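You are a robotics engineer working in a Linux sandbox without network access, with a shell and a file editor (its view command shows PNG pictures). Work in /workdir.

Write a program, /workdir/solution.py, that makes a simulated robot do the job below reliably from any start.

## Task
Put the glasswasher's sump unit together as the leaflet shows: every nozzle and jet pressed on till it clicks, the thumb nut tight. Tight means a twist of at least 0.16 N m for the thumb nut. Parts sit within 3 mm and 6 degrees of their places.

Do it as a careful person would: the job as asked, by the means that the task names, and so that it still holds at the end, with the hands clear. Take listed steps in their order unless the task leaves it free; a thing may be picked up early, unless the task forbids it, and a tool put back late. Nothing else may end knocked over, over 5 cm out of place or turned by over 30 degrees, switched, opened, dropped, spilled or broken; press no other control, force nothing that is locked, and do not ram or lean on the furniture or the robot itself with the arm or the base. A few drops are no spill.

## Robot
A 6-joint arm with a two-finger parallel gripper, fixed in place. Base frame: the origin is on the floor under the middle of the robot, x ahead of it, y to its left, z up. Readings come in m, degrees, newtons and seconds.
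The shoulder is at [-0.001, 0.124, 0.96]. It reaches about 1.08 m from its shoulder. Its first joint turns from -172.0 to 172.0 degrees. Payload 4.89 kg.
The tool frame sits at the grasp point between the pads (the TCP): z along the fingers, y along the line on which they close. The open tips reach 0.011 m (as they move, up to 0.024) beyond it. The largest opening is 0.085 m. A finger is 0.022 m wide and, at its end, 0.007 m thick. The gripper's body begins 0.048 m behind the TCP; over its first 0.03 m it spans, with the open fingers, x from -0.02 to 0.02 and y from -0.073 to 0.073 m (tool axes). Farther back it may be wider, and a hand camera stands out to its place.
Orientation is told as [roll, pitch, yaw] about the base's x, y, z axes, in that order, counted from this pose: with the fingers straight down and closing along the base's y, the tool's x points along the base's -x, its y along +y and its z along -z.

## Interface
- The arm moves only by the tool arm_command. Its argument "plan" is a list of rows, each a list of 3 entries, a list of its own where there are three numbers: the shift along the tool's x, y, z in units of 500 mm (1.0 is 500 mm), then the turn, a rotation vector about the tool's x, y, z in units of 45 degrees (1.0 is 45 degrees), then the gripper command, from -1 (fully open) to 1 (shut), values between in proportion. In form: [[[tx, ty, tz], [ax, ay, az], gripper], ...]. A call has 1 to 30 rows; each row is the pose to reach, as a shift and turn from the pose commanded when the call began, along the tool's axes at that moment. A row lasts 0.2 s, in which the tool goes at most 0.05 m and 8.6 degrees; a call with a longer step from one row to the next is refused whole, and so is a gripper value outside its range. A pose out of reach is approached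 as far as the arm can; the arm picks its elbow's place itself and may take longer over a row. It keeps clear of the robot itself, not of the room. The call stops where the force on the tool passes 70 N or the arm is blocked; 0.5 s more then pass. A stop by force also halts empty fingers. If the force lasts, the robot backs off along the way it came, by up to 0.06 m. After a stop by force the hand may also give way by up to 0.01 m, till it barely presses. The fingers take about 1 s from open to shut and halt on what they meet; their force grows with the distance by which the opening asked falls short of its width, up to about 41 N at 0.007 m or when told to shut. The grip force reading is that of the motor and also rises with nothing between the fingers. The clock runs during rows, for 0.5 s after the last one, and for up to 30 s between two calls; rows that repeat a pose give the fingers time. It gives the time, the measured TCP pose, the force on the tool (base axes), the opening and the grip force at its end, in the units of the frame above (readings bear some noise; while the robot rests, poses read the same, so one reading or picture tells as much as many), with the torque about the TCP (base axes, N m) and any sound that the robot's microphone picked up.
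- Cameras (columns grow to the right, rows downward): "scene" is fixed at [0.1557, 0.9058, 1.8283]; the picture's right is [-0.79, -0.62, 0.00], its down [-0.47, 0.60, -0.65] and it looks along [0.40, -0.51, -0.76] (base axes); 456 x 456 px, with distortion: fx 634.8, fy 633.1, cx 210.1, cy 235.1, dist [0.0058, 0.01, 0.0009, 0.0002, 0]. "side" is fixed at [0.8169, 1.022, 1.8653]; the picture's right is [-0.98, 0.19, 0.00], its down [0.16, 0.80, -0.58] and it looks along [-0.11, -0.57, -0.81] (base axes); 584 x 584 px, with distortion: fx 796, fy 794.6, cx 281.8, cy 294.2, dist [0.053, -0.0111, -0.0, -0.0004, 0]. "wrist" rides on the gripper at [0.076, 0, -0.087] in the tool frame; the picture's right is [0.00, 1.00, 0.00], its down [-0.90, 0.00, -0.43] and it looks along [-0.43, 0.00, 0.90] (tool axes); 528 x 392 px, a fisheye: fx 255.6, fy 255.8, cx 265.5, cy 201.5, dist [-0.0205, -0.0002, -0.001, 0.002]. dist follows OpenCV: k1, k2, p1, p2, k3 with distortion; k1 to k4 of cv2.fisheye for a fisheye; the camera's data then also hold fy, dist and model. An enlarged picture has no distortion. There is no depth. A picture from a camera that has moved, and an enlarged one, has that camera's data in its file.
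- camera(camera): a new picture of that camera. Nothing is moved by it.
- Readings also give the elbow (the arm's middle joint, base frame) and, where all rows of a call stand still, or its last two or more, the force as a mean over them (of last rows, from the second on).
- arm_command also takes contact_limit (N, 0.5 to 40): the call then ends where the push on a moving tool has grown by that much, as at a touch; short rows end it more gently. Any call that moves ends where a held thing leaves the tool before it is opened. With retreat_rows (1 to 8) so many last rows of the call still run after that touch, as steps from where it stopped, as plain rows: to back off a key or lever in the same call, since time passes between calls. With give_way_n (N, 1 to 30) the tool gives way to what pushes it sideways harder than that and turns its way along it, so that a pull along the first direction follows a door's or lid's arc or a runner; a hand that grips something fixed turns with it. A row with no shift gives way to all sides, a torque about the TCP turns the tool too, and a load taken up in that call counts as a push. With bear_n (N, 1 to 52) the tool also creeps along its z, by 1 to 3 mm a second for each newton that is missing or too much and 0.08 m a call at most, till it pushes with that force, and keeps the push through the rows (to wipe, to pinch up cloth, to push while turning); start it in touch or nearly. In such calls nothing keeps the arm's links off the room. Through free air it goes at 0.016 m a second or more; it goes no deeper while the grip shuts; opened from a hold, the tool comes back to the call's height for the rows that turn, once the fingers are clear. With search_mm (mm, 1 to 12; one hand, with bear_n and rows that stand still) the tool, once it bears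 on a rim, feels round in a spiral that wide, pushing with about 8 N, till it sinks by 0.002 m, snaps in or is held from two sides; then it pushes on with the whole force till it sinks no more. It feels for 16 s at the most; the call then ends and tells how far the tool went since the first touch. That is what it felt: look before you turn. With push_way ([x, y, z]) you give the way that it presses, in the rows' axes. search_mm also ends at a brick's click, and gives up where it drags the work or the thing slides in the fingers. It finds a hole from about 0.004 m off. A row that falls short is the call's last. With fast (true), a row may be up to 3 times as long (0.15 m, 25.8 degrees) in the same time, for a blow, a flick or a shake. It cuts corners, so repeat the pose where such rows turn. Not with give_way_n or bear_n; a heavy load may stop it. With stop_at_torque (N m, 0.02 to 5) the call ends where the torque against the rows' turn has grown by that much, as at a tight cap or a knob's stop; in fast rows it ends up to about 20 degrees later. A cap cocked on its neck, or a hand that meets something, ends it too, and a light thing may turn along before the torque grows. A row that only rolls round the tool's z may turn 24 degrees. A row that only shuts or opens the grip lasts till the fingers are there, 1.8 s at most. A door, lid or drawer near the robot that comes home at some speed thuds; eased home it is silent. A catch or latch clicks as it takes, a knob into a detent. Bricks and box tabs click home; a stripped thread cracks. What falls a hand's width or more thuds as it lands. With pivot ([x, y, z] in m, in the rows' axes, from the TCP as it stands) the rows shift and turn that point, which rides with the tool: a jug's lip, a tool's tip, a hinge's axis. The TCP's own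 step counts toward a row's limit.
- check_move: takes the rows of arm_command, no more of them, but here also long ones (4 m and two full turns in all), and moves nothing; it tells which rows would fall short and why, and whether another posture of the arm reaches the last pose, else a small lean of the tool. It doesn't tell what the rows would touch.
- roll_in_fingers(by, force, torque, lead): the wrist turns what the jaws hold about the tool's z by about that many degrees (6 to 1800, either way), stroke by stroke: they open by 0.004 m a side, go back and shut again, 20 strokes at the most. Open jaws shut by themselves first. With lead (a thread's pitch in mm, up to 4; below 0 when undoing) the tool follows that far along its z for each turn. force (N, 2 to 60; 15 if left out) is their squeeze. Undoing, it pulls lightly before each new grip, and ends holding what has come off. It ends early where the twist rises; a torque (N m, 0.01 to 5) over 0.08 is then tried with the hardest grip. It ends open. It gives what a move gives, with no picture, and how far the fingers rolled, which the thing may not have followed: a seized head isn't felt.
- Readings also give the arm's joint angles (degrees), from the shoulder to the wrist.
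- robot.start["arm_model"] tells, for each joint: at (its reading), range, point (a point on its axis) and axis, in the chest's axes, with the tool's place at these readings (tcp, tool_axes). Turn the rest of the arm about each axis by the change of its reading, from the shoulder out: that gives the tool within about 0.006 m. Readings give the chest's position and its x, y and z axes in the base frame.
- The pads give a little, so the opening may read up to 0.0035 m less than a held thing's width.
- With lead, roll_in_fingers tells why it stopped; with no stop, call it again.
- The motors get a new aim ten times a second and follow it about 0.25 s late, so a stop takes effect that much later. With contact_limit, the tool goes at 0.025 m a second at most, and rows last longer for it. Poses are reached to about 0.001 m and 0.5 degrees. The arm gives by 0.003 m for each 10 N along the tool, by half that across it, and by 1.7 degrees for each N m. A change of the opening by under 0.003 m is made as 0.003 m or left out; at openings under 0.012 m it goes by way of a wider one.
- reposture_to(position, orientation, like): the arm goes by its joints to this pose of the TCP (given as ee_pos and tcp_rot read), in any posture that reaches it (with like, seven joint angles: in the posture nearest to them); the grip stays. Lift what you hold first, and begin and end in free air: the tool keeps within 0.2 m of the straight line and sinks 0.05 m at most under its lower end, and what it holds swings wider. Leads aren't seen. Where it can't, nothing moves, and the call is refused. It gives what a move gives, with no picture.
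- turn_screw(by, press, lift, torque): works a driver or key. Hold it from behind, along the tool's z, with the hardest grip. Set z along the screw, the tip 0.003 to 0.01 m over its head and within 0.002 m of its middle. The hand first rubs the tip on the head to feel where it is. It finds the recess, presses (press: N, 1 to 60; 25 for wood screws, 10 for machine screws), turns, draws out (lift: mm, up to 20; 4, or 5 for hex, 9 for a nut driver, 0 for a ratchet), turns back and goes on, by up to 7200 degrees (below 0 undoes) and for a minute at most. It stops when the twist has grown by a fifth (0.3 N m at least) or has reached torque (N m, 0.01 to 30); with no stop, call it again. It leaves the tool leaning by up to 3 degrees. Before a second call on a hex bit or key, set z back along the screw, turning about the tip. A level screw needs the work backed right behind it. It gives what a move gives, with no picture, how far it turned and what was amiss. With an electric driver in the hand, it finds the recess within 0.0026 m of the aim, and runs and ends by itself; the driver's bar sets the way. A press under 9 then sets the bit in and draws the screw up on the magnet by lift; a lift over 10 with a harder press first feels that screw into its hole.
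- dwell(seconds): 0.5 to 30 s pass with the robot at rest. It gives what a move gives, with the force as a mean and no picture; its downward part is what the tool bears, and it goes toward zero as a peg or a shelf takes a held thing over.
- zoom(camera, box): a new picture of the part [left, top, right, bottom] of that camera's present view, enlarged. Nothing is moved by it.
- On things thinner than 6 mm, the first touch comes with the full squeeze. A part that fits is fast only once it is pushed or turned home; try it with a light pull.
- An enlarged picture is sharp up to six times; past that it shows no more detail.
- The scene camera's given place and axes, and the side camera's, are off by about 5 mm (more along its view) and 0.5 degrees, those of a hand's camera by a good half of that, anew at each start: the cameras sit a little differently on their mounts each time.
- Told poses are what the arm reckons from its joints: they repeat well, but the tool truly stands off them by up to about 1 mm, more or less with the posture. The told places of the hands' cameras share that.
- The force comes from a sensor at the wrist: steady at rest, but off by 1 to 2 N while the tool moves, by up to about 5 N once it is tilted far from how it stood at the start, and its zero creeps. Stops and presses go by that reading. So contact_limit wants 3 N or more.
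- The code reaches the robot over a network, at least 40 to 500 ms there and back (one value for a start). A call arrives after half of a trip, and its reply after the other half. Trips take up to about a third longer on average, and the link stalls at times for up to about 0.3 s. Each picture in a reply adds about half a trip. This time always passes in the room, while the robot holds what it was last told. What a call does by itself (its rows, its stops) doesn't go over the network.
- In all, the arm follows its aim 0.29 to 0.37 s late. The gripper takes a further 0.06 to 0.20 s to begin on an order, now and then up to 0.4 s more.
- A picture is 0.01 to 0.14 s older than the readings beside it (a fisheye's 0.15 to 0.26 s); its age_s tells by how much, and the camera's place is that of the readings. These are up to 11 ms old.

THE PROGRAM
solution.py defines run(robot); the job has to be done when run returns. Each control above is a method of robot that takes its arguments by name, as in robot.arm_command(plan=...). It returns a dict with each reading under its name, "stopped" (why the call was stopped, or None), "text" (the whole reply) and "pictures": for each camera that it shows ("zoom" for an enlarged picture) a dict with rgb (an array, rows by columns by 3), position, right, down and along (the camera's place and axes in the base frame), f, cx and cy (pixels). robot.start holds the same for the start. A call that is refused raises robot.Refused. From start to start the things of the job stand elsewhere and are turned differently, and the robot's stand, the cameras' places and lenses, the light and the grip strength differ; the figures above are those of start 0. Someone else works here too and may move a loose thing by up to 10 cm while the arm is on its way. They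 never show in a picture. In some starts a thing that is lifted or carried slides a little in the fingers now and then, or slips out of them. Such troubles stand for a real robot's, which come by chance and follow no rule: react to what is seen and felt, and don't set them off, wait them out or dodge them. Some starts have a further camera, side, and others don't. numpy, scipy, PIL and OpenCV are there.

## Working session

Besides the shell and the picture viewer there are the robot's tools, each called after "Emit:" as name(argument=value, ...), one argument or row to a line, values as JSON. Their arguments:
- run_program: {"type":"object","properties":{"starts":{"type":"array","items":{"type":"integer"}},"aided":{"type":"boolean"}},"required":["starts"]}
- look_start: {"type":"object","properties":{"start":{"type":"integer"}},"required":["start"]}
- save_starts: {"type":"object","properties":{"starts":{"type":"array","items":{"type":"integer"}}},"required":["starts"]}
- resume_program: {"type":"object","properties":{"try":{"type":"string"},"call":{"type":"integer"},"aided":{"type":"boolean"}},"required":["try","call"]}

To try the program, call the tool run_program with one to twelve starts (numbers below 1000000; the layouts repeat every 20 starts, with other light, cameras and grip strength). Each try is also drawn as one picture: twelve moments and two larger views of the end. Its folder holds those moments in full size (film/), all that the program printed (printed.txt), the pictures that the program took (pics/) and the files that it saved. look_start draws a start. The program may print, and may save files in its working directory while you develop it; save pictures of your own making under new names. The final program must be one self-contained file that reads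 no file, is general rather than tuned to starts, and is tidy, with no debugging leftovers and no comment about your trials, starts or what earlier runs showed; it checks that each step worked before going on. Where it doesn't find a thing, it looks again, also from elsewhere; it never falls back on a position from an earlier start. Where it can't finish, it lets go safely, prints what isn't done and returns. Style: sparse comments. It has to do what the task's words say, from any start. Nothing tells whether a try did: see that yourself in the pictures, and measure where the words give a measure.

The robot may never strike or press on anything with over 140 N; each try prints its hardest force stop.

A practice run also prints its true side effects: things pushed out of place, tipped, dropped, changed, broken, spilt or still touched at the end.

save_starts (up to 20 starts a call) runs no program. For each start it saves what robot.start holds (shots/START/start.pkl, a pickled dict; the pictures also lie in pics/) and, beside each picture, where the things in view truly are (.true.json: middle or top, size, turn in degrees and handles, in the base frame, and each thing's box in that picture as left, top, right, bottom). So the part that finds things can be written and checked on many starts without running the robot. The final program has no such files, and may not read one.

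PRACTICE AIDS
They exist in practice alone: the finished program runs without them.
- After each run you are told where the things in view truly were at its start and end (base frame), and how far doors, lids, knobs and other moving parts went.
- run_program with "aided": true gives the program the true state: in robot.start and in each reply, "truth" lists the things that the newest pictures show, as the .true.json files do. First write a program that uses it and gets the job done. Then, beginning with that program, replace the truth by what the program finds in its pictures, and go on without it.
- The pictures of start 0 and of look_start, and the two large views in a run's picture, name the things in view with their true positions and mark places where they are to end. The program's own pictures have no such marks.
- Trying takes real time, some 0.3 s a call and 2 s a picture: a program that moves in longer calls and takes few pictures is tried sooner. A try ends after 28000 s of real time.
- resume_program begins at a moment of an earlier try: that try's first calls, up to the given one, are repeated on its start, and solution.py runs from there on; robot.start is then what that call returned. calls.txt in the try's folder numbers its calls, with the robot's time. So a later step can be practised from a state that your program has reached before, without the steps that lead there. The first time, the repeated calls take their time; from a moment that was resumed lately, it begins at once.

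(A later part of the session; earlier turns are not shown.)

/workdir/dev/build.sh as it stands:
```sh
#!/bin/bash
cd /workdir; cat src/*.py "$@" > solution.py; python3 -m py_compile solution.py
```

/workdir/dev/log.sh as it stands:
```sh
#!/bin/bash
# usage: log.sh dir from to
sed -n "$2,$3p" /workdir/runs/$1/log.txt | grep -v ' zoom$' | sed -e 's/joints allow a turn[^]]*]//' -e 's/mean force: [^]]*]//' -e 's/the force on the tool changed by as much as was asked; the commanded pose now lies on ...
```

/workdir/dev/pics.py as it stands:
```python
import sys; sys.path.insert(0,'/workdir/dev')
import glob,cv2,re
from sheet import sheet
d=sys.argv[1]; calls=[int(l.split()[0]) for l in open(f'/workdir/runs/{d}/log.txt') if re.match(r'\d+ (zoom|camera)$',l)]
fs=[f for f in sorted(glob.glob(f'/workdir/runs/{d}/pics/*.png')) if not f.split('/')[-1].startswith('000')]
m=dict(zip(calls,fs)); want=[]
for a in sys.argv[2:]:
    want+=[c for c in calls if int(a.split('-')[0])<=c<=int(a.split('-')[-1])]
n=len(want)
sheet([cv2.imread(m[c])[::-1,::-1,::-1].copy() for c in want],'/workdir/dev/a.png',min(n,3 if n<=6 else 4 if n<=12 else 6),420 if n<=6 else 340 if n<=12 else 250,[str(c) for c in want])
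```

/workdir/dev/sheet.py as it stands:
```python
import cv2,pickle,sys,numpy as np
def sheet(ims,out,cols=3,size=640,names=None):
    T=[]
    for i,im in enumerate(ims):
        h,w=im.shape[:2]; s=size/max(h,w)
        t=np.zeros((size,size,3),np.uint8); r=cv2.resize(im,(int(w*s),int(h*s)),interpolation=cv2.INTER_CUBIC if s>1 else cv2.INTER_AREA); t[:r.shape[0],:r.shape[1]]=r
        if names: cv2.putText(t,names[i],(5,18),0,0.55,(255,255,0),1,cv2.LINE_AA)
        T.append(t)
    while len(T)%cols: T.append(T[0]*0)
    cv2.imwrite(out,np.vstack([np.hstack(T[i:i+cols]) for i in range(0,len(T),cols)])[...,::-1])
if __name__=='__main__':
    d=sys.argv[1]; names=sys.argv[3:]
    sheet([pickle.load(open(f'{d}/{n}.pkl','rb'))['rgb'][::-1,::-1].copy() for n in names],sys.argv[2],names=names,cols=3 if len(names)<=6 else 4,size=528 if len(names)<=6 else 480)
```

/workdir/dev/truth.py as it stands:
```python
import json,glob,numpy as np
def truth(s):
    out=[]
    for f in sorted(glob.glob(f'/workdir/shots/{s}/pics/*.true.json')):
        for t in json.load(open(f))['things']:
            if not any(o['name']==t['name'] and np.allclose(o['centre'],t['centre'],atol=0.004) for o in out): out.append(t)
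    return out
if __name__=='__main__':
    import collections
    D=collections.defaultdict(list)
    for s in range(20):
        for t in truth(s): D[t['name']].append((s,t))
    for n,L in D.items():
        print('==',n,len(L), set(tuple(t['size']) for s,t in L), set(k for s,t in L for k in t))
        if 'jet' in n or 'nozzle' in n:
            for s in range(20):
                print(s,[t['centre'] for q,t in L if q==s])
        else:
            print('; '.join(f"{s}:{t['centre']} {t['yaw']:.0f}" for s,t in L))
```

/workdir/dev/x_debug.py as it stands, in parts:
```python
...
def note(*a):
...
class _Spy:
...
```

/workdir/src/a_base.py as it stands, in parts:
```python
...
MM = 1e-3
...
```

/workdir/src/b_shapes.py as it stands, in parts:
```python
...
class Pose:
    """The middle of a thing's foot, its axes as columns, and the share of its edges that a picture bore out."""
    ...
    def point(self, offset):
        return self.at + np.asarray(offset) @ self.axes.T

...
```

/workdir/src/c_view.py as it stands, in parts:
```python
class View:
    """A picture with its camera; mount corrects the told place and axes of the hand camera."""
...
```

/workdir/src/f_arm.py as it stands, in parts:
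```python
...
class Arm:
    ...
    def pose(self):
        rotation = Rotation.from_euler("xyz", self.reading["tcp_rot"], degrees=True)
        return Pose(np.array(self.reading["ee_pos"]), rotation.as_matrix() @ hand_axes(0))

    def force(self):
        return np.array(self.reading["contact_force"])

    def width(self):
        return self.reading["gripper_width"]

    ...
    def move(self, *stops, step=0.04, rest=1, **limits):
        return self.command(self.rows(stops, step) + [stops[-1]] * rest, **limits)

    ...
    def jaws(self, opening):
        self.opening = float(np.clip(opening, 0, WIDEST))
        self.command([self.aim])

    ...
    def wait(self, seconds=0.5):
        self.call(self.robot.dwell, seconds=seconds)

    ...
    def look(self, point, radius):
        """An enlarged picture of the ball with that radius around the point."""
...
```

```bash
cd /workdir && cat dev/lib.py dev/t_grasp.py; ls runs/011_start21; grep -n "clicked\|----" runs/011_start21/log.txt; cat start0/pics/000_wrist.true.json 2>/dev/null | head -50; ls start0/pics
```

```text
import sys,pickle,glob,json,os; sys.path.insert(0,'/workdir/dev')
exec(''.join(open(f).read() for f in sorted(glob.glob('/workdir/src/*.py'))))
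from truth import truth
from sheet import sheet
np.set_printoptions(suppress=True,linewidth=200,precision=4)
def pic(f):
    f=f.rsplit('.',1)[0]; d=json.load(open(f+'.json')); d={k:(np.array(v) if isinstance(v,list) else v) for k,v in d.items()}
    d['rgb']=cv2.imread(f+'.png')[...,::-1].copy(); return d
def draw(view,items,scale=1):
    im=cv2.resize(view.rgb,None,fx=scale,fy=scale,interpolation=cv2.INTER_CUBIC)
    for shape,pose in items:
        for p in outline(view,shape,pose)[1]: cv2.circle(im,tuple(np.round((p*scale+(scale-1)/2)*16).astype(int)),14,(255,0,255),-1,cv2.LINE_AA,4)
    return im
SURVEYS=(0,21,22,23,25,27,28,33,34,35,37,39)
def survey(s):
    d=pickle.load(open(f'/workdir/runs/007_start{s}/survey.pkl','rb'))
    return [View(t,d['mount']) for t in d['tiles']],Pose(*d['place']),Pose(*d['plate'])
NOTES=[]
def note(*a): NOTES.append(a)
class R: pass
def offline_job(s):
    tiles,place,plate=survey(s); r=R(); r.start=pickle.load(open(f'/workdir/shots/{s%20}/start.pkl','rb')); job=Job(r); job.place=place
    job.room=Room(tiles,place,plate); f=f'/tmp/loose{s}.pkl'
    if not os.path.exists(f):
        L=strongest([p for i,v in enumerate(tiles) for p in spot(v,job.room,place.point([(-0.07,0.17)[i%2],(i//2-1)*0.35,0.0]),0.28)],lambda p:p.pose.at)
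        pickle.dump([(KINDS.index(p.kind),p.pose.at,p.pose.axes) for p in L],open(f,'wb'))
    job.loose=[Part(KINDS[k],Pose(a,x)) for k,a,x in pickle.load(open(f,'rb'))]
    return job
from lib import *
import time
for s in SURVEYS:
    job=offline_job(s); print('==',s,end=''); t0=time.time()
    for seat in LEAFLET:
        L=[p for p in job.loose if p.kind is seat.kind]
        if not L: continue
        p=min(L,key=lambda p:apart(p.pose.at,job.place.at))
        try: pose,o=job.grasp(p); tw=round(job.arm.twist(pose)); out=[round(float(x)*1000,1) if isinstance(x,float) else x for x in NOTES[-1][1:]]
        except Retry as e: out=['FAIL']; tw=None
        rim=min((abs(t.outside(p.pose.at)),t.outside(p.pose.at)) for t in job.room.trays)[1]
        if out[:2]!=[0,0] or out[2]<3 or abs(rim)<0.022: print(f'  {p.kind.name.split()[-1]} {out} tw{tw} rim{rim*1000:.0f} wall{job.room.fences[0].distance(p.pose.at)*1000:.0f};',end='')
        job.loose.remove(p)
    print(round(time.time()-t0))
calls.txt
film
film.png
log.txt
pics
printed.txt
solution.py
66:# ---- bearing ring
102:# ---- wash arm
125:# ---- wash nozzle
148:# clicked 1
153:# ---- wash nozzle
179:# clicked 1
184:# ---- wash nozzle
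221:# clicked 1
226:# ---- wash nozzle
269:# clicked 0
287:# clicked 0
306:# clicked 0
324:# clicked 0
000_scene.json
000_scene.png
000_side.json
000_side.png
000_wrist.json
000_wrist.png
```

View /workdir/start0/pics/000_side.png

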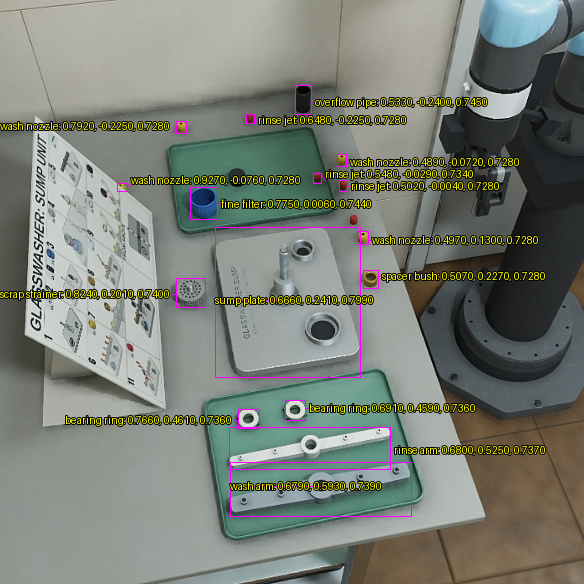

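```bash
cd /workdir && dev/log.sh 011_start21 125 290 200
```

```text
# ---- wash nozzle
# grasp 0 0 20.7
106 mv 23 t=182 [551.5 24.0 790.0] [0.3 0.1 39.9] F [0.0 0.8 0.1] M [-0.1 -0.03 0.0] w=33.3 | 
# seen q=0.68 at=[551.7 24.1 720.0] d=[-0.7 0.0 0.2] r=[0.0 0.0 -0.0]
108 mv 5 t=184 [551.6 23.9 766.0] [0.3 0.1 39.8] F [0.2 0.1 0.5] M [0.0 0.02 0.02] w=33.3 | 
109 mv 7 lim=4 t=186 [551.5 24.0 746.1] [0.3 0.1 39.9] F [0.0 -0.2 0.7] M [0.05 -0.02 0.0] w=33.3 | 
110 mv 1 t=188 [551.4 24.1 746.1] [-0.2 0.2 39.8] F [-0.1 0.0 1.2] M [0.0 -0.01 0.0] w=19.5 |  
111 mv 3 t=189 [551.2 24.2 786.3] [-0.2 0.2 39.9] F [0.2 0.1 0.0] M [0.0 0.02 -0.01] w=19.5 | 
112 mv 10 t=192 [735.1 78.8 883.1] [-0.3 0.2 1.7] F [0.0 -0.2 -0.1] M [0.04 -0.03 -0.01] w=19.5 | 
# held q=0.69 at=[-0.1 0.1 26.4] d=[0.2 0.1 0.2] r=[-0.0 -0.1 0.0]
# seat q=0.91 at=[703.4 136.6 800.9] d=[-0.8 -0.3 0.0] r=[-0.0 -0.0 -0.0]
115 mv 2 t=193 [705.0 77.1 873.8] [-0.3 0.1 1.7] F [0.2 0.2 0.3] M [0.0 0.02 0.0] w=19.5 | 
116 mv 3 t=194 [704.7 77.4 856.9] [-0.3 0.2 1.7] F [0.0 0.3 0.8] M [-0.02 -0.02 0.02] w=19.5 | 
117 mv 2 t=195 [704.8 77.4 857.1] [-0.3 0.2 1.7] F [-0.2 0.3 0.7] M [-0.03 -0.05 0.01] w=19.5 | 
118 mv 2 t=196 [705.4 76.3 857.2] [-0.3 0.2 1.7] F [-0.6 0.5 0.5] M [-0.06 -0.11 0.0] w=19.5 | 
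119 mv 11 lim=4 t=199 [705.9 76.1 848.5] [-0.3 0.2 1.7] F [0.2 -0.6 1.4] M [0.0 0.01 0.0] w=19.5 |  stopped in row 11: TOUCH
# left 3.2
120 mv 3 t=200 [706.9 76.4 844.6] [-0.4 -0.2 1.7] F [-1.0 -1.5 17.1] M [0.01 -0.02 0.0] w=19.5 | 
121 mv 2 t=201 [706.7 76.3 840.2] [-0.2 -0.5 1.7] F [0.2 -2.7 25.3] M [0.08 0.04 0.01] w=20.0 |  heard: snap
122 mv 3 t=203 [706.6 76.3 841.3] [-0.3 0.2 1.7] F [0.5 -0.1 1.1] M [0.02 -0.02 -0.01] w=20.0 | 
# clicked 1
123 mv 1 t=204 [706.6 76.4 841.3] [-0.3 0.2 1.7] F [-0.1 0.0 0.5] M [0.03 -0.03 0.0] w=32.0 |  
124 mv 3 t=205 [706.0 76.4 879.9] [-0.3 0.2 1.7] F [0.2 0.2 -0.3] M [-0.01 0.01 -0.03] w=32.0 | 
# done q=0.67 at=[706.7 77.5 818.6] d=[1.2 0.8 -0.3] r=[-1.6 0.6 -0.0]
# ---- wash nozzle
# grasp 0 0 17.3
126 mv 12 t=209 [546.9 -153.8 790.2] [-0.1 0.0 -0.1] F [0.3 0.2 0.6] M [-0.01 0.02 0.01] w=32.0 | 
# seen q=0.65 at=[547.5 -153.1 720.0] d=[0.8 0.5 0.1] r=[0.0 0.0 -0.0]
128 mv 5 t=210 [548.2 -153.6 766.0] [-0.1 0.0 -0.1] F [-0.2 0.8 0.7] M [-0.1 -0.04 0.0] w=32.0 | 
129 mv 2 t=212 [548.1 -153.6 766.0] [-0.1 0.0 -0.1] F [-0.4 0.7 0.3] M [-0.08 -0.08 0.0] w=32.0 | 
130 mv 2 t=213 [548.1 -153.6 766.0] [-0.1 0.0 -0.1] F [-0.2 0.4 0.6] M [-0.04 -0.05 0.0] w=32.0 | 
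131 mv 2 t=214 [547.5 -152.7 767.2] [-0.1 0.0 -0.1] F [-0.2 0.2 0.4] M [-0.01 -0.05 0.0] w=32.0 | 
132 mv 8 lim=4 t=216 [547.1 -153.1 746.5] [-0.1 0.0 -0.1] F [-0.1 0.0 0.2] M [0.01 -0.03 0.02] w=32.0 | 
133 mv 1 t=218 [547.1 -153.1 746.6] [-0.1 0.0 -0.1] F [-0.2 0.4 0.4] M [-0.05 -0.04 0.01] w=19.5 |  
134 mv 3 t=219 [546.9 -152.9 786.2] [-0.1 0.0 -0.1] F [-0.3 0.2 -0.3] M [-0.01 -0.05 -0.04] w=19.5 | 
135 mv 17 t=223 [730.6 198.2 884.2] [0.0 -0.2 1.8] F [0.0 -0.4 0.1] M [0.07 -0.02 0.01] w=19.5 | 
# held q=0.70 at=[0.2 0.1 26.7] d=[0.6 0.1 -0.0] r=[-0.1 0.1 0.0]
# seat q=0.92 at=[703.8 137.4 800.9] d=[-0.4 0.5 0.0] r=[0.0 -0.0 -0.0]
138 mv 2 t=224 [700.9 197.0 874.2] [0.0 -0.2 1.8] F [0.0 -0.1 -0.2] M [0.04 -0.02 -0.01] w=19.5 | 
139 mv 3 t=226 [700.5 197.1 857.7] [0.0 -0.2 1.8] F [0.4 0.2 -0.1] M [-0.01 0.03 0.0] w=19.5 | 
140 mv 2 t=227 [701.6 197.4 857.6] [0.0 -0.2 1.8] F [0.2 0.1 0.1] M [-0.01 0.01 0.0] w=19.5 | 
141 mv 12 lim=4 t=230 [701.8 197.5 849.3] [-0.5 0.0 2.2] F [0.0 0.1 1.8] M [0.0 -0.04 0.0] w=19.5 |  stopped in row 11: TOUCH
# left 3.7
142 mv 3 t=231 [702.3 197.7 846.5] [-0.4 -0.4 2.2] F [-1.8 0.7 19.5] M [0.01 -0.01 -0.01] w=19.5 | 
143 mv 2 t=232 [703.1 197.5 842.7] [-0.4 -0.7 2.3] F [-0.9 1.7 29.5] M [-0.01 0.0 0.04] w=19.5 | 
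144 mv 2 t=233 [702.8 197.7 838.6] [-0.8 -0.7 2.2] F [0.4 1.0 31.0] M [-0.2 0.07 0.02] w=19.5 |  heard: snap
145 mv 4 t=234 [701.7 197.5 839.7] [-0.6 -0.1 2.3] F [1.5 -1.7 2.5] M [-0.09 -0.07 0.07] w=19.5 | 
# clicked 1
146 mv 1 t=236 [701.3 197.9 839.9] [-0.6 -0.1 2.3] F [0.2 -0.6 0.5] M [0.06 0.0 0.0] w=31.7 |  
147 mv 4 t=237 [701.5 198.0 879.9] [-0.6 -0.1 2.3] F [0.1 0.0 0.0] M [0.02 -0.01 -0.02] w=31.7 | 
# done q=0.69 at=[701.3 196.4 819.0] d=[-0.4 -0.9 0.1] r=[1.9 1.1 0.0]
# ---- wash nozzle
# grasp 25 6.0 22.2
149 mv 21 t=243 [919.0 -287.3 793.5] [-0.3 -25.1 -79.7] F [-1.0 -0.5 0.8] M [0.08 -0.18 0.04] w=34.4 | 
# seen q=0.58 at=[918.1 -294.1 720.0] d=[-0.3 -1.1 0.2] r=[-0.0 0.0 -0.0]
151 mv 5 t=244 [918.6 -288.5 769.6] [-0.3 -25.1 -79.7] F [-0.7 -0.6 0.7] M [0.09 -0.14 0.04] w=34.4 | 
152 mv 2 t=246 [917.4 -288.8 769.9] [0.2 -24.9 -79.9] F [-0.1 0.0 0.5] M [0.01 -0.05 0.0] w=34.4 | 
153 mv 8 lim=4 t=248 [917.7 -289.3 748.2] [0.2 -24.9 -79.9] F [-0.3 0.1 0.5] M [-0.01 -0.1 0.0] w=34.4 | 
154 mv 1 t=249 [917.7 -289.2 748.2] [0.2 -25.0 -79.9] F [-0.5 0.2 0.7] M [-0.02 -0.12 0.01] w=19.5 |  
155 mv 3 t=251 [917.4 -289.1 788.7] [0.2 -24.9 -79.9] F [-0.9 0.3 -0.6] M [-0.1 -0.18 0.0] w=19.5 | 
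156 mv 13 t=254 [673.8 -137.7 778.6] [0.0 -25.1 -69.8] F [0.1 -0.1 -0.1] M [-0.02 -0.04 -0.01] w=19.5 | 
# held q=0.67 at=[7.6 0.1 27.7] d=[0.1 0.1 -0.1] r=[0.1 0.1 -0.0]
158 mv 2 t=255 [674.0 -138.9 761.3] [0.5 -25.4 -70.0] F [-0.2 0.0 0.6] M [0.01 -0.06 0.0] w=19.5 | 
159 mv 8 lim=3 t=257 [673.9 -138.4 754.5] [0.5 -25.4 -70.0] F [-0.3 -0.3 0.8] M [0.04 -0.09 0.01] w=19.5 |  stopped in row 7: TOUCH
160 mv 1 t=259 [673.9 -138.3 754.5] [0.5 -25.4 -70.0] F [-0.2 -0.5 0.9] M [0.09 -0.06 0.01] w=33.6 |  
161 mv 3 t=260 [673.8 -138.4 790.3] [0.5 -25.4 -70.0] F [-0.5 0.1 -0.7] M [-0.07 -0.12 -0.01] w=33.6 | 
# grasp 0 0 44.6
162 mv 9 t=262 [675.9 -142.7 796.0] [-0.1 -0.3 -30.1] F [-0.2 0.1 0.2] M [-0.01 -0.05 -0.02] w=33.6 | 
# seen q=0.64 at=[675.6 -142.5 725.7] d=[0.5 0.3 -0.1] r=[-0.0 -0.0 0.0]
164 mv 4 t=264 [676.0 -142.7 772.5] [-0.1 -0.4 -30.1] F [-0.1 0.2 0.5] M [-0.03 -0.03 0.0] w=33.6 | 
165 mv 8 lim=4 t=266 [676.0 -142.3 751.7] [0.2 0.0 -30.1] F [-0.3 0.6 0.1] M [-0.08 -0.06 0.0] w=33.6 | 
166 mv 1 t=268 [676.0 -142.3 751.8] [0.2 0.0 -30.1] F [-0.2 0.3 0.3] M [-0.02 -0.05 0.0] w=19.5 |  
167 mv 3 t=269 [675.8 -142.3 791.9] [0.2 0.0 -30.1] F [-0.4 -0.1 0.2] M [0.01 -0.07 -0.02] w=19.5 | 
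168 mv 10 t=272 [738.0 18.1 882.1] [0.1 0.0 -8.2] F [-0.2 -0.6 0.0] M [0.09 -0.05 -0.01] w=19.5 | 
# held q=0.68 at=[-0.2 0.2 25.7] d=[-0.5 0.2 -0.3] r=[-0.4 0.0 0.0]
# seat q=0.89 at=[705.5 136.0 800.9] d=[1.3 -0.8 0.0] r=[-0.0 -0.0 0.0]
171 mv 2 t=273 [709.9 21.4 872.8] [-0.1 0.2 -8.3] F [0.1 -0.3 -0.1] M [0.05 -0.01 0.0] w=19.5 | 
172 mv 3 t=274 [709.8 21.4 856.4] [-0.1 0.3 -8.3] F [-0.1 -0.2 0.3] M [0.02 -0.03 0.01] w=19.5 | 
173 mv 11 lim=4 t=277 [709.0 21.5 844.1] [-0.5 -0.1 -7.8] F [-0.3 1.4 4.1] M [0.02 -0.04 0.0] w=19.5 | 
# left -0.4
174 mv 3 t=279 [710.7 21.4 839.3] [-0.2 -0.3 -7.7] F [-1.3 4.2 19.4] M [0.13 -0.07 0.0] w=19.5 | 
175 mv 2 t=280 [710.6 21.3 834.1] [-0.1 -0.5 -7.8] F [0.6 3.4 24.6] M [0.2 0.02 -0.04] w=19.5 |  heard: snap
176 mv 3 t=281 [709.4 21.5 836.1] [-0.3 -0.2 -7.9] F [0.1 1.3 3.7] M [0.01 -0.07 -0.05] w=19.5 | 
# clicked 1
177 mv 1 t=283 [709.3 21.3 836.1] [-0.3 -0.1 -7.8] F [-0.4 -0.4 0.8] M [0.04 -0.08 -0.01] w=31.2 |  
178 mv 4 t=284 [709.5 21.2 879.6] [-0.4 -0.1 -7.8] F [0.0 0.3 -0.8] M [-0.04 -0.03 -0.02] w=31.2 | 
# done q=0.64 at=[709.8 22.6 818.6] d=[0.3 1.5 -0.2] r=[-2.2 0.6 -0.0]
# ---- wash nozzle
# grasp 18 5.0 15.7
180 mv 14 t=288 [547.5 -325.5 792.7] [0.1 -18.1 -59.8] F [-0.1 0.4 0.5] M [-0.05 -0.05 -0.02] w=34.4 | 
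# seen q=0.63 at=[547.8 -327.4 719.9] d=[-0.2 0.3 0.1] r=[-0.0 -0.0 -0.0]
182 mv 4 t=290 [547.5 -325.7 768.4] [0.1 -18.1 -59.8] F [-0.3 -0.3 0.1] M [0.03 -0.07 0.01] w=34.4 | 
183 mv 2 t=291 [547.3 -324.8 768.5] [0.1 -18.1 -59.8] F [-0.4 0.0 0.6] M [0.01 -0.07 0.01] w=34.4 | 
184 mv 2 t=292 [546.3 -325.0 768.5] [0.1 -18.1 -59.8] F [0.3 0.0 0.3] M [0.0 0.02 -0.03] w=34.4 | 
185 mv 8 lim=4 t=294 [546.3 -325.2 748.2] [0.1 -18.1 -60.3] F [-0.6 -0.3 0.5] M [0.03 -0.11 0.02] w=34.4 | 
186 mv 1 t=296 [546.3 -325.2 748.3] [0.1 -18.1 -60.3] F [-0.1 -0.3 0.8] M [0.04 -0.05 0.0] w=20.0 |  
187 mv 3 t=297 [546.5 -324.9 788.3] [0.1 -18.1 -60.3] F [-0.3 -0.2 -0.3] M [0.0 -0.09 -0.02] w=20.0 | 
188 mv 8 t=299 [643.7 -151.3 779.0] [-0.1 -18.1 -40.2] F [0.3 -0.3 0.4] M [0.05 0.01 0.0] w=20.0 | 
# held q=0.75 at=[6.4 0.3 27.2] d=[0.1 0.3 -0.6] r=[-0.0 0.2 0.0]
190 mv 2 t=300 [644.2 -152.3 761.5] [-0.1 -18.1 -40.3] F [0.6 -0.3 0.4] M [0.04 0.07 0.0] w=20.0 | 
191 mv 8 lim=3 t=303 [643.8 -152.2 754.1] [-0.1 -18.1 -40.3] F [0.4 -0.4 0.9] M [0.03 0.04 0.0] w=20.0 |  stopped in row 8: TOUCH
192 mv 1 t=304 [643.8 -152.2 754.1] [-0.1 -18.1 -40.3] F [0.3 -0.1 0.1] M [-0.01 0.01 0.0] w=33.9 |  
193 mv 3 t=305 [644.1 -152.3 790.1] [-0.1 -18.1 -40.3] F [-0.3 -0.3 -0.6] M [0.02 -0.09 -0.01] w=33.9 | 
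# grasp 0 0 40.5
194 mv 6 t=307 [646.5 -153.5 796.1] [-0.2 0.4 -30.2] F [-0.3 0.2 -0.3] M [-0.02 -0.05 -0.02] w=33.9 | 
# seen q=0.64 at=[645.8 -153.8 726.0] d=[0.7 -0.8 0.2] r=[0.0 -0.0 0.0]
196 mv 5 t=309 [646.7 -154.4 772.1] [-0.2 0.3 -30.2] F [-0.2 0.0 0.6] M [0.0 -0.04 0.0] w=33.6 | 
197 mv 2 t=310 [646.8 -154.4 772.2] [-0.2 0.3 -30.2] F [0.2 0.1 0.9] M [-0.01 0.01 0.0] w=33.6 | 
198 mv 2 t=311 [645.7 -153.9 772.1] [0.2 0.0 -29.7] F [0.1 0.1 0.0] M [0.0 0.0 0.01] w=33.9 | 
199 mv 7 lim=4 t=313 [645.9 -154.0 752.4] [-0.1 -0.3 -30.2] F [0.2 0.2 0.2] M [-0.03 0.01 0.0] w=33.6 | 
200 mv 1 t=315 [645.9 -154.1 752.5] [-0.1 -0.3 -30.2] F [0.3 0.4 0.0] M [-0.06 0.04 0.0] w=19.5 |  
201 mv 3 t=316 [645.4 -154.0 792.1] [-0.1 -0.3 -30.2] F [0.4 -0.1 -0.3] M [0.01 0.04 -0.02] w=19.5 | 
202 mv 19 t=321 [729.6 258.2 883.1] [-0.2 -0.5 11.6] F [-0.1 -0.2 0.5] M [0.03 -0.03 0.0] w=19.5 | 
# held q=0.70 at=[-0.3 -0.1 26.5] d=[-0.6 -0.1 -0.2] r=[0.1 0.1 -0.0]
# seat q=0.93 at=[702.7 137.3 800.9] d=[-1.5 0.4 0.0] r=[0.0 -0.0 0.0]
205 mv 2 t=322 [698.1 251.6 872.9] [-0.2 -0.6 11.6] F [-0.1 -0.3 0.3] M [0.04 -0.03 0.0] w=19.5 | 
206 mv 3 t=324 [698.2 251.7 857.1] [-0.2 -0.5 11.6] F [0.1 0.2 0.6] M [-0.02 -0.01 0.01] w=19.5 | 
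207 mv 11 lim=4 t=326 [698.1 252.2 846.1] [-0.2 -0.5 11.6] F [0.2 0.0 2.1] M [-0.01 0.01 0.01] w=19.5 |  stopped in row 11: TOUCH
# left 0.8
208 mv 3 t=328 [698.7 252.4 839.7] [-0.3 -0.9 11.6] F [-1.1 1.4 14.1] M [-0.07 -0.11 0.0] w=19.5 | 
209 mv 2 t=329 [699.6 252.0 836.9] [-0.5 -0.9 11.5] F [-1.3 -1.7 24.9] M [-0.15 0.0 -0.05] w=19.5 | 
210 mv 2 t=330 [699.8 251.8 834.0] [-0.6 -1.3 11.6] F [2.0 -1.8 29.0] M [-0.15 0.01 0.01] w=19.5 | 
211 mv 1 t=331 [699.1 251.7 832.4] [-0.9 -1.1 11.7] F [2.1 -2.4 35.1] M [-0.31 0.18 0.04] w=19.5 | 
212 mv 1 t=332 [698.4 251.9 832.0] [-1.2 -1.2 11.7] F [2.7 -4.4 42.2] M [-0.4 0.19 0.08] w=19.5 | 
213 mv 4 t=333 [698.8 251.8 835.3] [-0.4 -0.7 11.6] F [0.3 -2.3 7.4] M [-0.06 -0.03 -0.01] w=19.5 | 
# clicked 0
# RETRY the wash nozzle didn't click
214 mv 4 t=334 [697.6 252.5 862.2] [-0.2 -0.5 11.6] F [0.1 0.3 -0.9] M [-0.03 0.0 -0.03] w=19.5 | 
215 mv 4 t=336 [728.9 258.1 883.2] [-0.2 -0.5 11.6] F [-0.2 -0.4 -0.2] M [0.05 -0.05 -0.02] w=19.5 | 
# held q=0.28 at=[-1.6 -1.2 26.5] d=[-1.4 -1.1 -0.0] r=[0.0 -1.9 0.0]
# seat q=0.94 at=[706.1 137.5 800.9] d=[1.9 0.6 0.0] r=[0.0 -0.0 0.0]
218 mv 2 t=338 [702.3 252.6 873.4] [-0.2 -0.5 11.6] F [0.8 -0.1 0.0] M [0.04 0.09 -0.02] w=19.5 | 
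219 mv 3 t=339 [702.4 252.5 856.7] [-0.2 -0.5 11.6] F [-0.1 0.1 0.3] M [-0.01 -0.03 0.0] w=19.5 | 
220 mv 11 lim=4 t=342 [701.6 252.1 843.8] [-0.2 -0.5 11.6] F [-0.1 -0.5 0.4] M [0.07 -0.03 0.01] w=19.5 | 
# left -1.5
221 mv 3 t=343 [701.5 252.1 835.3] [-0.5 -0.6 11.5] F [-0.8 -2.1 7.7] M [-0.1 -0.02 -0.02] w=19.5 | 
222 mv 2 t=344 [702.8 252.4 834.0] [-0.8 -0.7 11.4] F [-1.5 -2.5 20.5] M [-0.32 0.08 -0.09] w=19.5 | 
223 mv 2 t=345 [703.0 252.4 832.9] [-1.1 -0.8 11.4] F [-2.1 -4.2 30.8] M [-0.51 0.11 -0.11] w=19.5 | 
224 mv 1 t=346 [702.6 252.5 832.1] [-1.3 -0.9 11.6] F [0.3 -2.2 36.6] M [-0.66 0.22 0.01] w=19.5 | 
225 mv 1 t=347 [702.3 252.6 831.6] [-1.5 -1.0 11.8] F [-0.2 -3.8 44.2] M [-0.82 0.24 0.09] w=19.5 | 
226 mv 4 t=348 [701.9 252.1 835.4] [-0.5 -0.6 11.5] F [-0.5 -2.8 5.4] M [-0.1 -0.03 -0.05] w=19.5 | 
# clicked 0
# RETRY the wash nozzle didn't click
227 mv 4 t=350 [701.1 252.9 862.4] [-0.2 -0.5 11.6] F [-0.1 0.1 -0.6] M [0.0 -0.04 -0.03] w=19.5 | 
228 mv 4 t=352 [728.3 258.1 883.0] [-0.2 -0.5 11.6] F [0.1 0.3 0.0] M [-0.05 -0.01 -0.02] w=19.5 | 
```

```bash
cd /workdir && sed -n 200,212p runs/011_start21/calls.txt | cut -c1-200; cat > dev/x_mini.py <<'EOF'


class Mini(Arm):
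    def __init__(self, robot):
        self.robot = robot
        self.reading = robot.start
        self.aim = self.pose()
        self.opening, self.clicks = (0 if self.reading["grip_force"] > 10 else self.width()), 0
        self.mount = np.array(MOUNT)
        self.lens = View(robot.camera(camera="wrist")["pictures"]["wrist"])
        self.lens.eye = (self.lens.eye - self.aim.at) @ self.aim.axes
        self.lens.axes = self.lens.axes @ self.aim.axes
    def by(self, x=0, y=0, z=0, **k):
        return self.move(Pose(self.aim.at + np.array([x, y, z]) * MM, self.aim.axes), **k)
    def snap(self):
        return self.look(self.pose().point([0, 0, 0.022]), 0.03)
EOF
tail -1 runs/011_start21/log.txt
```

```text
200 314.8 s arm_command
201 316.1 s arm_command
202 320.8 s arm_command
203 320.8 s zoom
204 321.0 s zoom
205 322.2 s arm_command
206 323.5 s arm_command
207 326.4 s arm_command
208 327.6 s arm_command
209 328.7 s arm_command
210 329.8 s arm_command
211 330.7 s arm_command
212 331.6 s arm_command
# mount [0.0013487072394326913, -0.0015069755183722275, 0.00046861686424129966, 0.0056367594594755694, -0.005136800718184727, 0.0009168003327366841] cpu 23
```

```bash
cd /workdir && cat > dev/x_e.py <<'EOF'
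MOUNT=[0.0013487072394326913, -0.0015069755183722275, 0.00046861686424129966, 0.0056367594594755694, -0.005136800718184727, 0.0009168003327366841]
def run(robot):
    arm=Mini(_Spy(robot))
    arm.snap()
    arm.by(z=-4,rest=3)
    for i in range(14):
        arm.by(z=-1,rest=3)
        if i in (1,4,8,13): arm.snap()
    note("up")
    for i in range(5):
        arm.by(z=2,rest=3)
    arm.snap()
    note("lateral")
    for y in (1.5,1.5,-3,-1.5,-1.5,3):
        arm.by(y=y,rest=3)
    arm.snap()
    arm.jaws(0.023)
    arm.snap()
    arm.jaws(0.035)
    arm.snap()
    arm.wait(2)
    arm.snap()
EOF
dev/build.sh dev/x_debug.py dev/x_mini.py dev/x_e.py
```

```text
(no output)
```

Emit:
resume_program(
  try="011_start21",
  call=206,
)

```text
start 21: the program ran to its end; ended at 369 s after 40 calls; force stops 0; side effects: none; picture: runs/012_start21/film.png
truly, at the start (base frame, m): sump plate middle [0.704, 0.136, 0.799], turned -88.0 degrees; fine filter middle [0.825, -0.094, 0.744], turned -90.0 degrees; scrap strainer middle [0.825, -0.168, 0.746], turned -90.0 degrees; overflow pipe middle [0.819, -0.232, 0.751], turned -90.0 degrees; bearing ring middle [0.821, 0.35, 0.736], turned -89.0 degrees; wash arm middle [0.733, 0.482, 0.739], turned -179.0 degrees; spacer bush middle [0.552, 0.225, 0.728], turned -87.0 degrees; rinse arm middle [0.734, 0.415, 0.737], turned -179.0 degrees; bearing ring middle [0.746, 0.349, 0.736], turned -89.0 degrees; wash nozzle middle [0.547, -0.154, 0.728], turned 168.0 degrees; wash nozzle middle [0.552, 0.024, 0.728], turned -147.0 degrees; wash nozzle middle [0.547, -0.328, 0.728], turned -59.0 degrees; wash nozzle middle [0.918, -0.295, 0.728], turned -159.0 degrees; rinse jet middle [0.604, -0.331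, 0.728], turned 2.0 degrees; rinse jet middle [0.815, -0.358, 0.728], turned 174.0 degrees; rinse jet middle [0.533, -0.015, 0.728], turned -177.0 degrees
truly, at the end (base frame, m): sump plate middle [0.704, 0.137, 0.799], turned -88.0 degrees; fine filter middle [0.825, -0.094, 0.744], turned -90.0 degrees; scrap strainer middle [0.825, -0.168, 0.746], turned -90.0 degrees; overflow pipe middle [0.819, -0.232, 0.751], turned -90.0 degrees; bearing ring middle [0.821, 0.35, 0.736], turned -89.0 degrees; wash arm middle [0.705, 0.136, 0.813], turned 97.0 degrees; spacer bush middle [0.552, 0.225, 0.728], turned -87.0 degrees; rinse arm middle [0.734, 0.415, 0.737], turned -179.0 degrees; bearing ring middle [0.705, 0.137, 0.797], turned -122.0 degrees; wash nozzle middle [0.698, 0.196, 0.826], turned 173.0 degrees; wash nozzle middle [0.712, 0.077, 0.826], turned 178.0 degrees; wash nozzle middle [0.742, 0.259, 0.75], turned 174.0 degrees; wash nozzle middle [0.718, 0.022, 0.826], turned -122.0 degrees; rinse jet middle [0.604, -0.331, 0.728], turned 2.0 degrees; rinse jet middle [0.815, -0.358, 0.728], turned 174.0 degrees; rinse jet middle [0.533, -0.015, 0.728], turned -177.0 degrees
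```

```bash
cd /workdir && dev/log.sh 012_start21 1 60 150; ls runs/012_start21/pics; python3 dev/pics.py 012_start21 2-40
```

```text
1 camera
3 mv 4 t=325 [698.3 252.0 853.1] [-0.2 -0.5 11.6] F [-0.2 0.0 0.6] M [0.02 -0.05 0.01] w=19.5 |  
4 mv 4 t=327 [698.3 252.0 852.1] [-0.2 -0.5 11.6] F [0.2 0.2 1.3] M [0.02 0.01 0.01] w=19.5 |  
5 mv 4 t=328 [698.2 251.8 851.2] [-0.2 -0.5 11.6] F [-0.2 -0.2 1.1] M [0.06 -0.04 0.01] w=19.5 |  
7 mv 4 t=330 [698.4 251.7 850.3] [-0.2 -0.5 11.6] F [-0.4 0.1 1.0] M [0.03 -0.07 0.01] w=19.5 |  
8 mv 4 t=331 [698.4 252.1 849.5] [-0.2 -0.5 11.6] F [-0.5 -0.2 0.9] M [0.06 -0.09 0.01] w=19.5 |  
9 mv 4 t=333 [698.3 252.1 847.9] [-0.2 -0.5 11.6] F [-0.3 0.5 0.7] M [0.04 -0.06 0.01] w=19.5 |  
11 mv 4 t=334 [698.4 252.1 847.0] [-0.2 -0.5 11.6] F [0.1 0.5 0.7] M [0.06 0.0 0.01] w=19.5 |  
12 mv 4 t=336 [698.3 252.2 846.2] [-0.2 -0.5 11.6] F [0.3 0.3 1.3] M [0.05 0.01 0.01] w=19.5 |  
13 mv 4 t=337 [698.4 252.1 845.7] [-0.2 -0.5 11.6] F [0.9 0.4 2.6] M [-0.01 0.07 0.0] w=19.5 |  
14 mv 4 t=339 [698.7 252.2 844.8] [-0.2 -0.6 11.6] F [0.0 -0.1 4.0] M [0.04 -0.04 0.01] w=19.5 |  
16 mv 4 t=340 [698.9 252.2 844.5] [-0.2 -0.6 11.6] F [0.2 0.0 5.0] M [0.0 0.0 0.0] w=19.5 |  
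17 mv 4 t=342 [698.8 252.2 843.9] [-0.2 -0.6 11.6] F [-0.3 0.1 5.4] M [0.0 -0.07 -0.01] w=19.5 |  
18 mv 4 t=343 [699.2 252.2 843.6] [-0.2 -0.6 11.6] F [0.0 0.0 7.0] M [0.01 -0.01 0.0] w=19.5 |  
19 mv 4 t=345 [698.8 252.2 843.1] [-0.2 -0.7 11.6] F [-0.1 0.8 8.4] M [0.01 -0.07 0.0] w=19.5 |  
20 mv 4 t=346 [699.0 252.3 842.9] [-0.2 -0.7 11.6] F [0.3 0.8 9.1] M [0.01 -0.01 0.01] w=19.5 |  
# up
22 mv 4 t=348 [698.5 252.2 843.2] [-0.2 -0.7 11.6] F [0.3 0.9 6.2] M [0.04 -0.03 0.02] w=19.5 |  
23 mv 4 t=349 [698.8 252.2 843.7] [-0.2 -0.6 11.6] F [0.2 0.4 3.8] M [-0.02 0.0 -0.01] w=19.5 |  
24 mv 4 t=351 [698.7 252.3 845.3] [-0.2 -0.5 11.6] F [0.1 0.6 1.5] M [-0.04 0.0 -0.02] w=19.5 |  
25 mv 4 t=352 [698.9 252.2 846.9] [-0.2 -0.5 11.6] F [0.2 -0.3 0.2] M [0.04 0.02 -0.02] w=19.5 |  
26 mv 4 t=354 [698.7 252.3 849.1] [-0.2 -0.5 11.6] F [0.5 -0.4 -0.3] M [0.04 0.05 -0.02] w=19.5 |  
# lateral
28 mv 4 t=355 [697.9 253.5 849.1] [-0.2 -0.5 11.6] F [0.6 -0.1 -0.2] M [-0.01 0.05 -0.02] w=19.5 |  
29 mv 4 t=357 [698.6 254.5 849.2] [-0.3 -0.5 11.6] F [0.1 -1.4 -0.1] M [0.0 -0.04 -0.01] w=19.5 |  
30 mv 4 t=358 [698.4 252.5 849.4] [-0.2 -0.5 11.6] F [-0.2 -0.1 -0.3] M [0.03 -0.04 -0.01] w=19.5 |  
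31 mv 4 t=360 [698.3 250.5 849.2] [-0.2 -0.5 11.6] F [0.4 0.3 0.4] M [-0.03 0.04 0.0] w=19.5 |  
32 mv 4 t=361 [697.8 249.1 849.3] [-0.2 -0.5 11.6] F [0.6 0.2 -0.4] M [-0.02 0.07 -0.02] w=19.5 |  
33 mv 4 t=363 [698.5 252.2 849.0] [-0.2 -0.5 11.6] F [0.4 0.0 -0.3] M [0.01 0.05 -0.02] w=19.5 |  
35 mv 1 t=364 [698.6 252.1 849.0] [-0.2 -0.5 11.6] F [0.0 -0.1 -0.2] M [0.02 -0.02 -0.01] w=22.7 |  
37 mv 1 t=366 [698.6 252.1 849.0] [-0.2 -0.5 11.6] F [0.3 -0.3 -0.3] M [0.05 0.02 -0.02] w=34.7 |  
39 dwell seconds=2 t=368 [698.6 252.1 849.0] [-0.2 -0.5 11.6] F [0.3 -0.2 -0.4] M [0.03 0.01 -0.01] w=34.7 | 
243_wrist.json
243_wrist.png
244_zoom.json
244_zoom.png
248_zoom.json
248_zoom.png
252_zoom.json
252_zoom.png
258_zoom.json
258_zoom.png
264_zoom.json
264_zoom.png
270_zoom.json
270_zoom.png
278_zoom.json
278_zoom.png
280_zoom.json
280_zoom.png
282_zoom.json
282_zoom.png
284_zoom.json
284_zoom.png
```

View /workdir/dev/a.png

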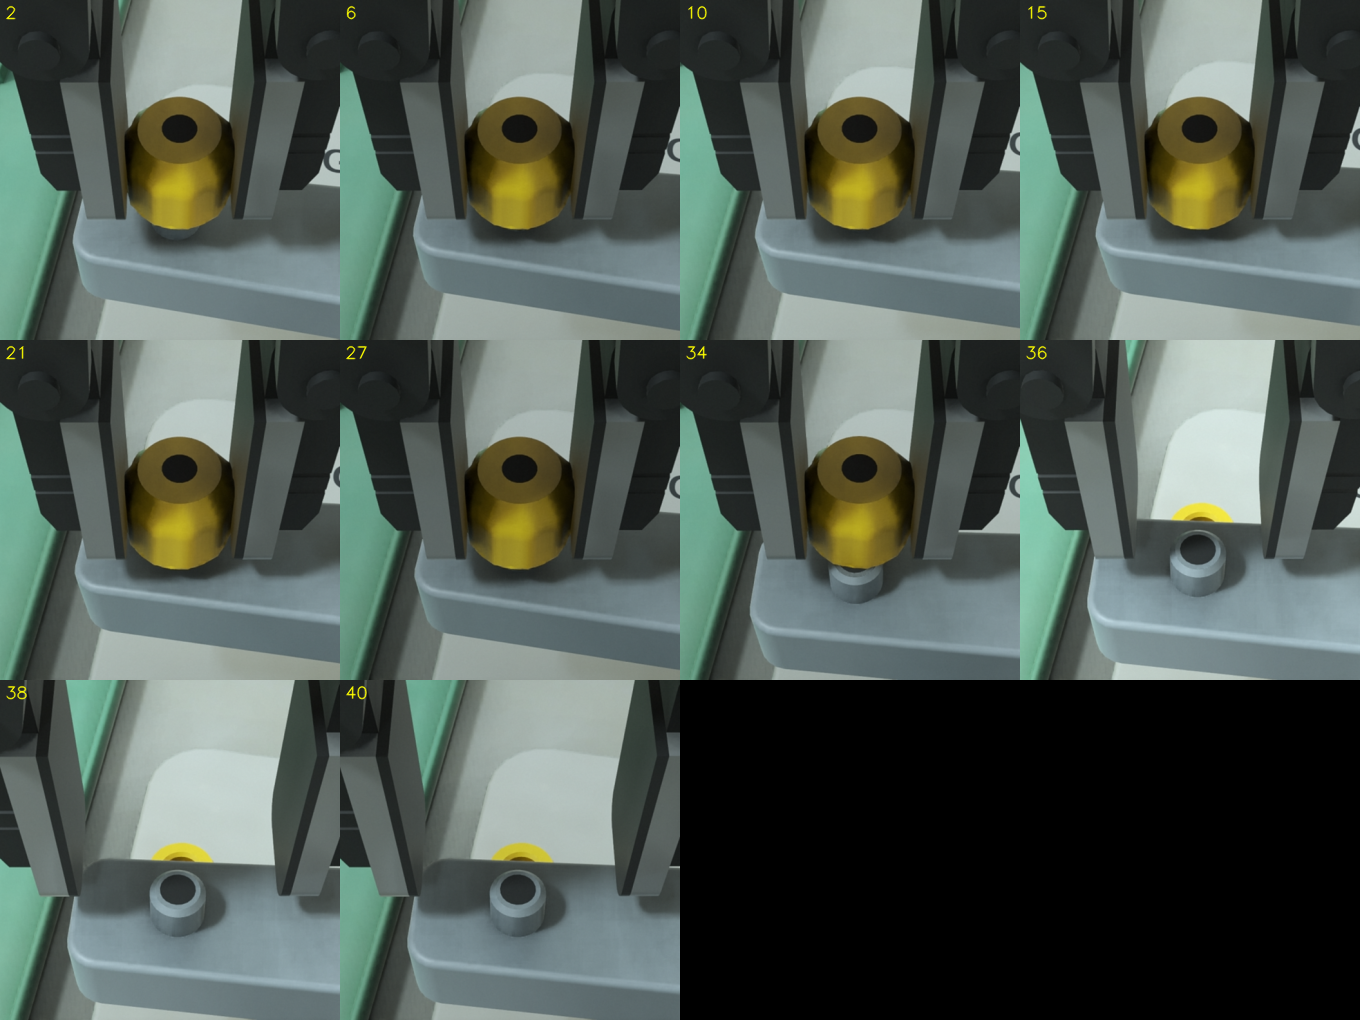

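```bash
cd /workdir && tail -2 runs/012_start21/calls.txt; cat > dev/x_e.py <<'EOF'
MOUNT=[0.0013487072394326913, -0.0015069755183722275, 0.00046861686424129966, 0.0056367594594755694, -0.005136800718184727, 0.0009168003327366841]
def run(robot):
    arm=Mini(_Spy(robot))
    arm.by(x=-7.5,y=-1.5,z=12)
    arm.jaws(0)
    arm.snap()
    arm.by(z=-8,rest=3)
    for i in range(26):
        arm.by(z=-2,rest=3)
        if i in (1,8,14,20): arm.snap()
        if arm.force()[2]>50: break
    arm.snap()
    note("up")
    for i in range(14):
        arm.by(z=4,rest=3)
    arm.snap()
EOF
dev/build.sh dev/x_debug.py dev/x_mini.py dev/x_e.py
```

```text
245 368.5 s dwell
246 368.6 s zoom
```

Emit:
resume_program(
  try="012_start21",
  call=245,
)

```text
start 21: the program ran to its end; ended at 424 s after 44 calls; force stops 0; side effects: none; picture: runs/013_start21/film.png
truly, at the start (base frame, m): sump plate middle [0.704, 0.136, 0.799], turned -88.0 degrees; fine filter middle [0.825, -0.094, 0.744], turned -90.0 degrees; scrap strainer middle [0.825, -0.168, 0.746], turned -90.0 degrees; overflow pipe middle [0.819, -0.232, 0.751], turned -90.0 degrees; bearing ring middle [0.821, 0.35, 0.736], turned -89.0 degrees; wash arm middle [0.733, 0.482, 0.739], turned -179.0 degrees; spacer bush middle [0.552, 0.225, 0.728], turned -87.0 degrees; rinse arm middle [0.734, 0.415, 0.737], turned -179.0 degrees; bearing ring middle [0.746, 0.349, 0.736], turned -89.0 degrees; wash nozzle middle [0.547, -0.154, 0.728], turned 168.0 degrees; wash nozzle middle [0.552, 0.024, 0.728], turned -147.0 degrees; wash nozzle middle [0.547, -0.328, 0.728], turned -59.0 degrees; wash nozzle middle [0.918, -0.295, 0.728], turned -159.0 degrees; rinse jet middle [0.604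, -0.331, 0.728], turned 2.0 degrees; rinse jet middle [0.815, -0.358, 0.728], turned 174.0 degrees; rinse jet middle [0.533, -0.015, 0.728], turned -177.0 degrees
truly, at the end (base frame, m): sump plate middle [0.704, 0.137, 0.799], turned -88.0 degrees; fine filter middle [0.825, -0.094, 0.744], turned -90.0 degrees; scrap strainer middle [0.825, -0.168, 0.746], turned -90.0 degrees; overflow pipe middle [0.819, -0.232, 0.751], turned -90.0 degrees; bearing ring middle [0.821, 0.35, 0.736], turned -89.0 degrees; wash arm middle [0.704, 0.136, 0.813], turned 97.0 degrees; spacer bush middle [0.552, 0.225, 0.728], turned -87.0 degrees; rinse arm middle [0.734, 0.415, 0.737], turned -179.0 degrees; wash nozzle middle [0.697, 0.195, 0.826], turned 172.0 degrees; wash nozzle middle [0.711, 0.076, 0.826], turned 178.0 degrees; wash nozzle middle [0.742, 0.259, 0.75], turned 174.0 degrees; wash nozzle middle [0.717, 0.022, 0.826], turned -122.0 degrees; rinse jet middle [0.604, -0.331, 0.728], turned 2.0 degrees; rinse jet middle [0.815, -0.358, 0.728], turned 174.0 degrees; rinse jet middle [0.533, -0.015, 0.728], turned -177.0 degrees; rinse jet middle [0.917, -0.246, 0.728], turned -14.0 degrees
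```

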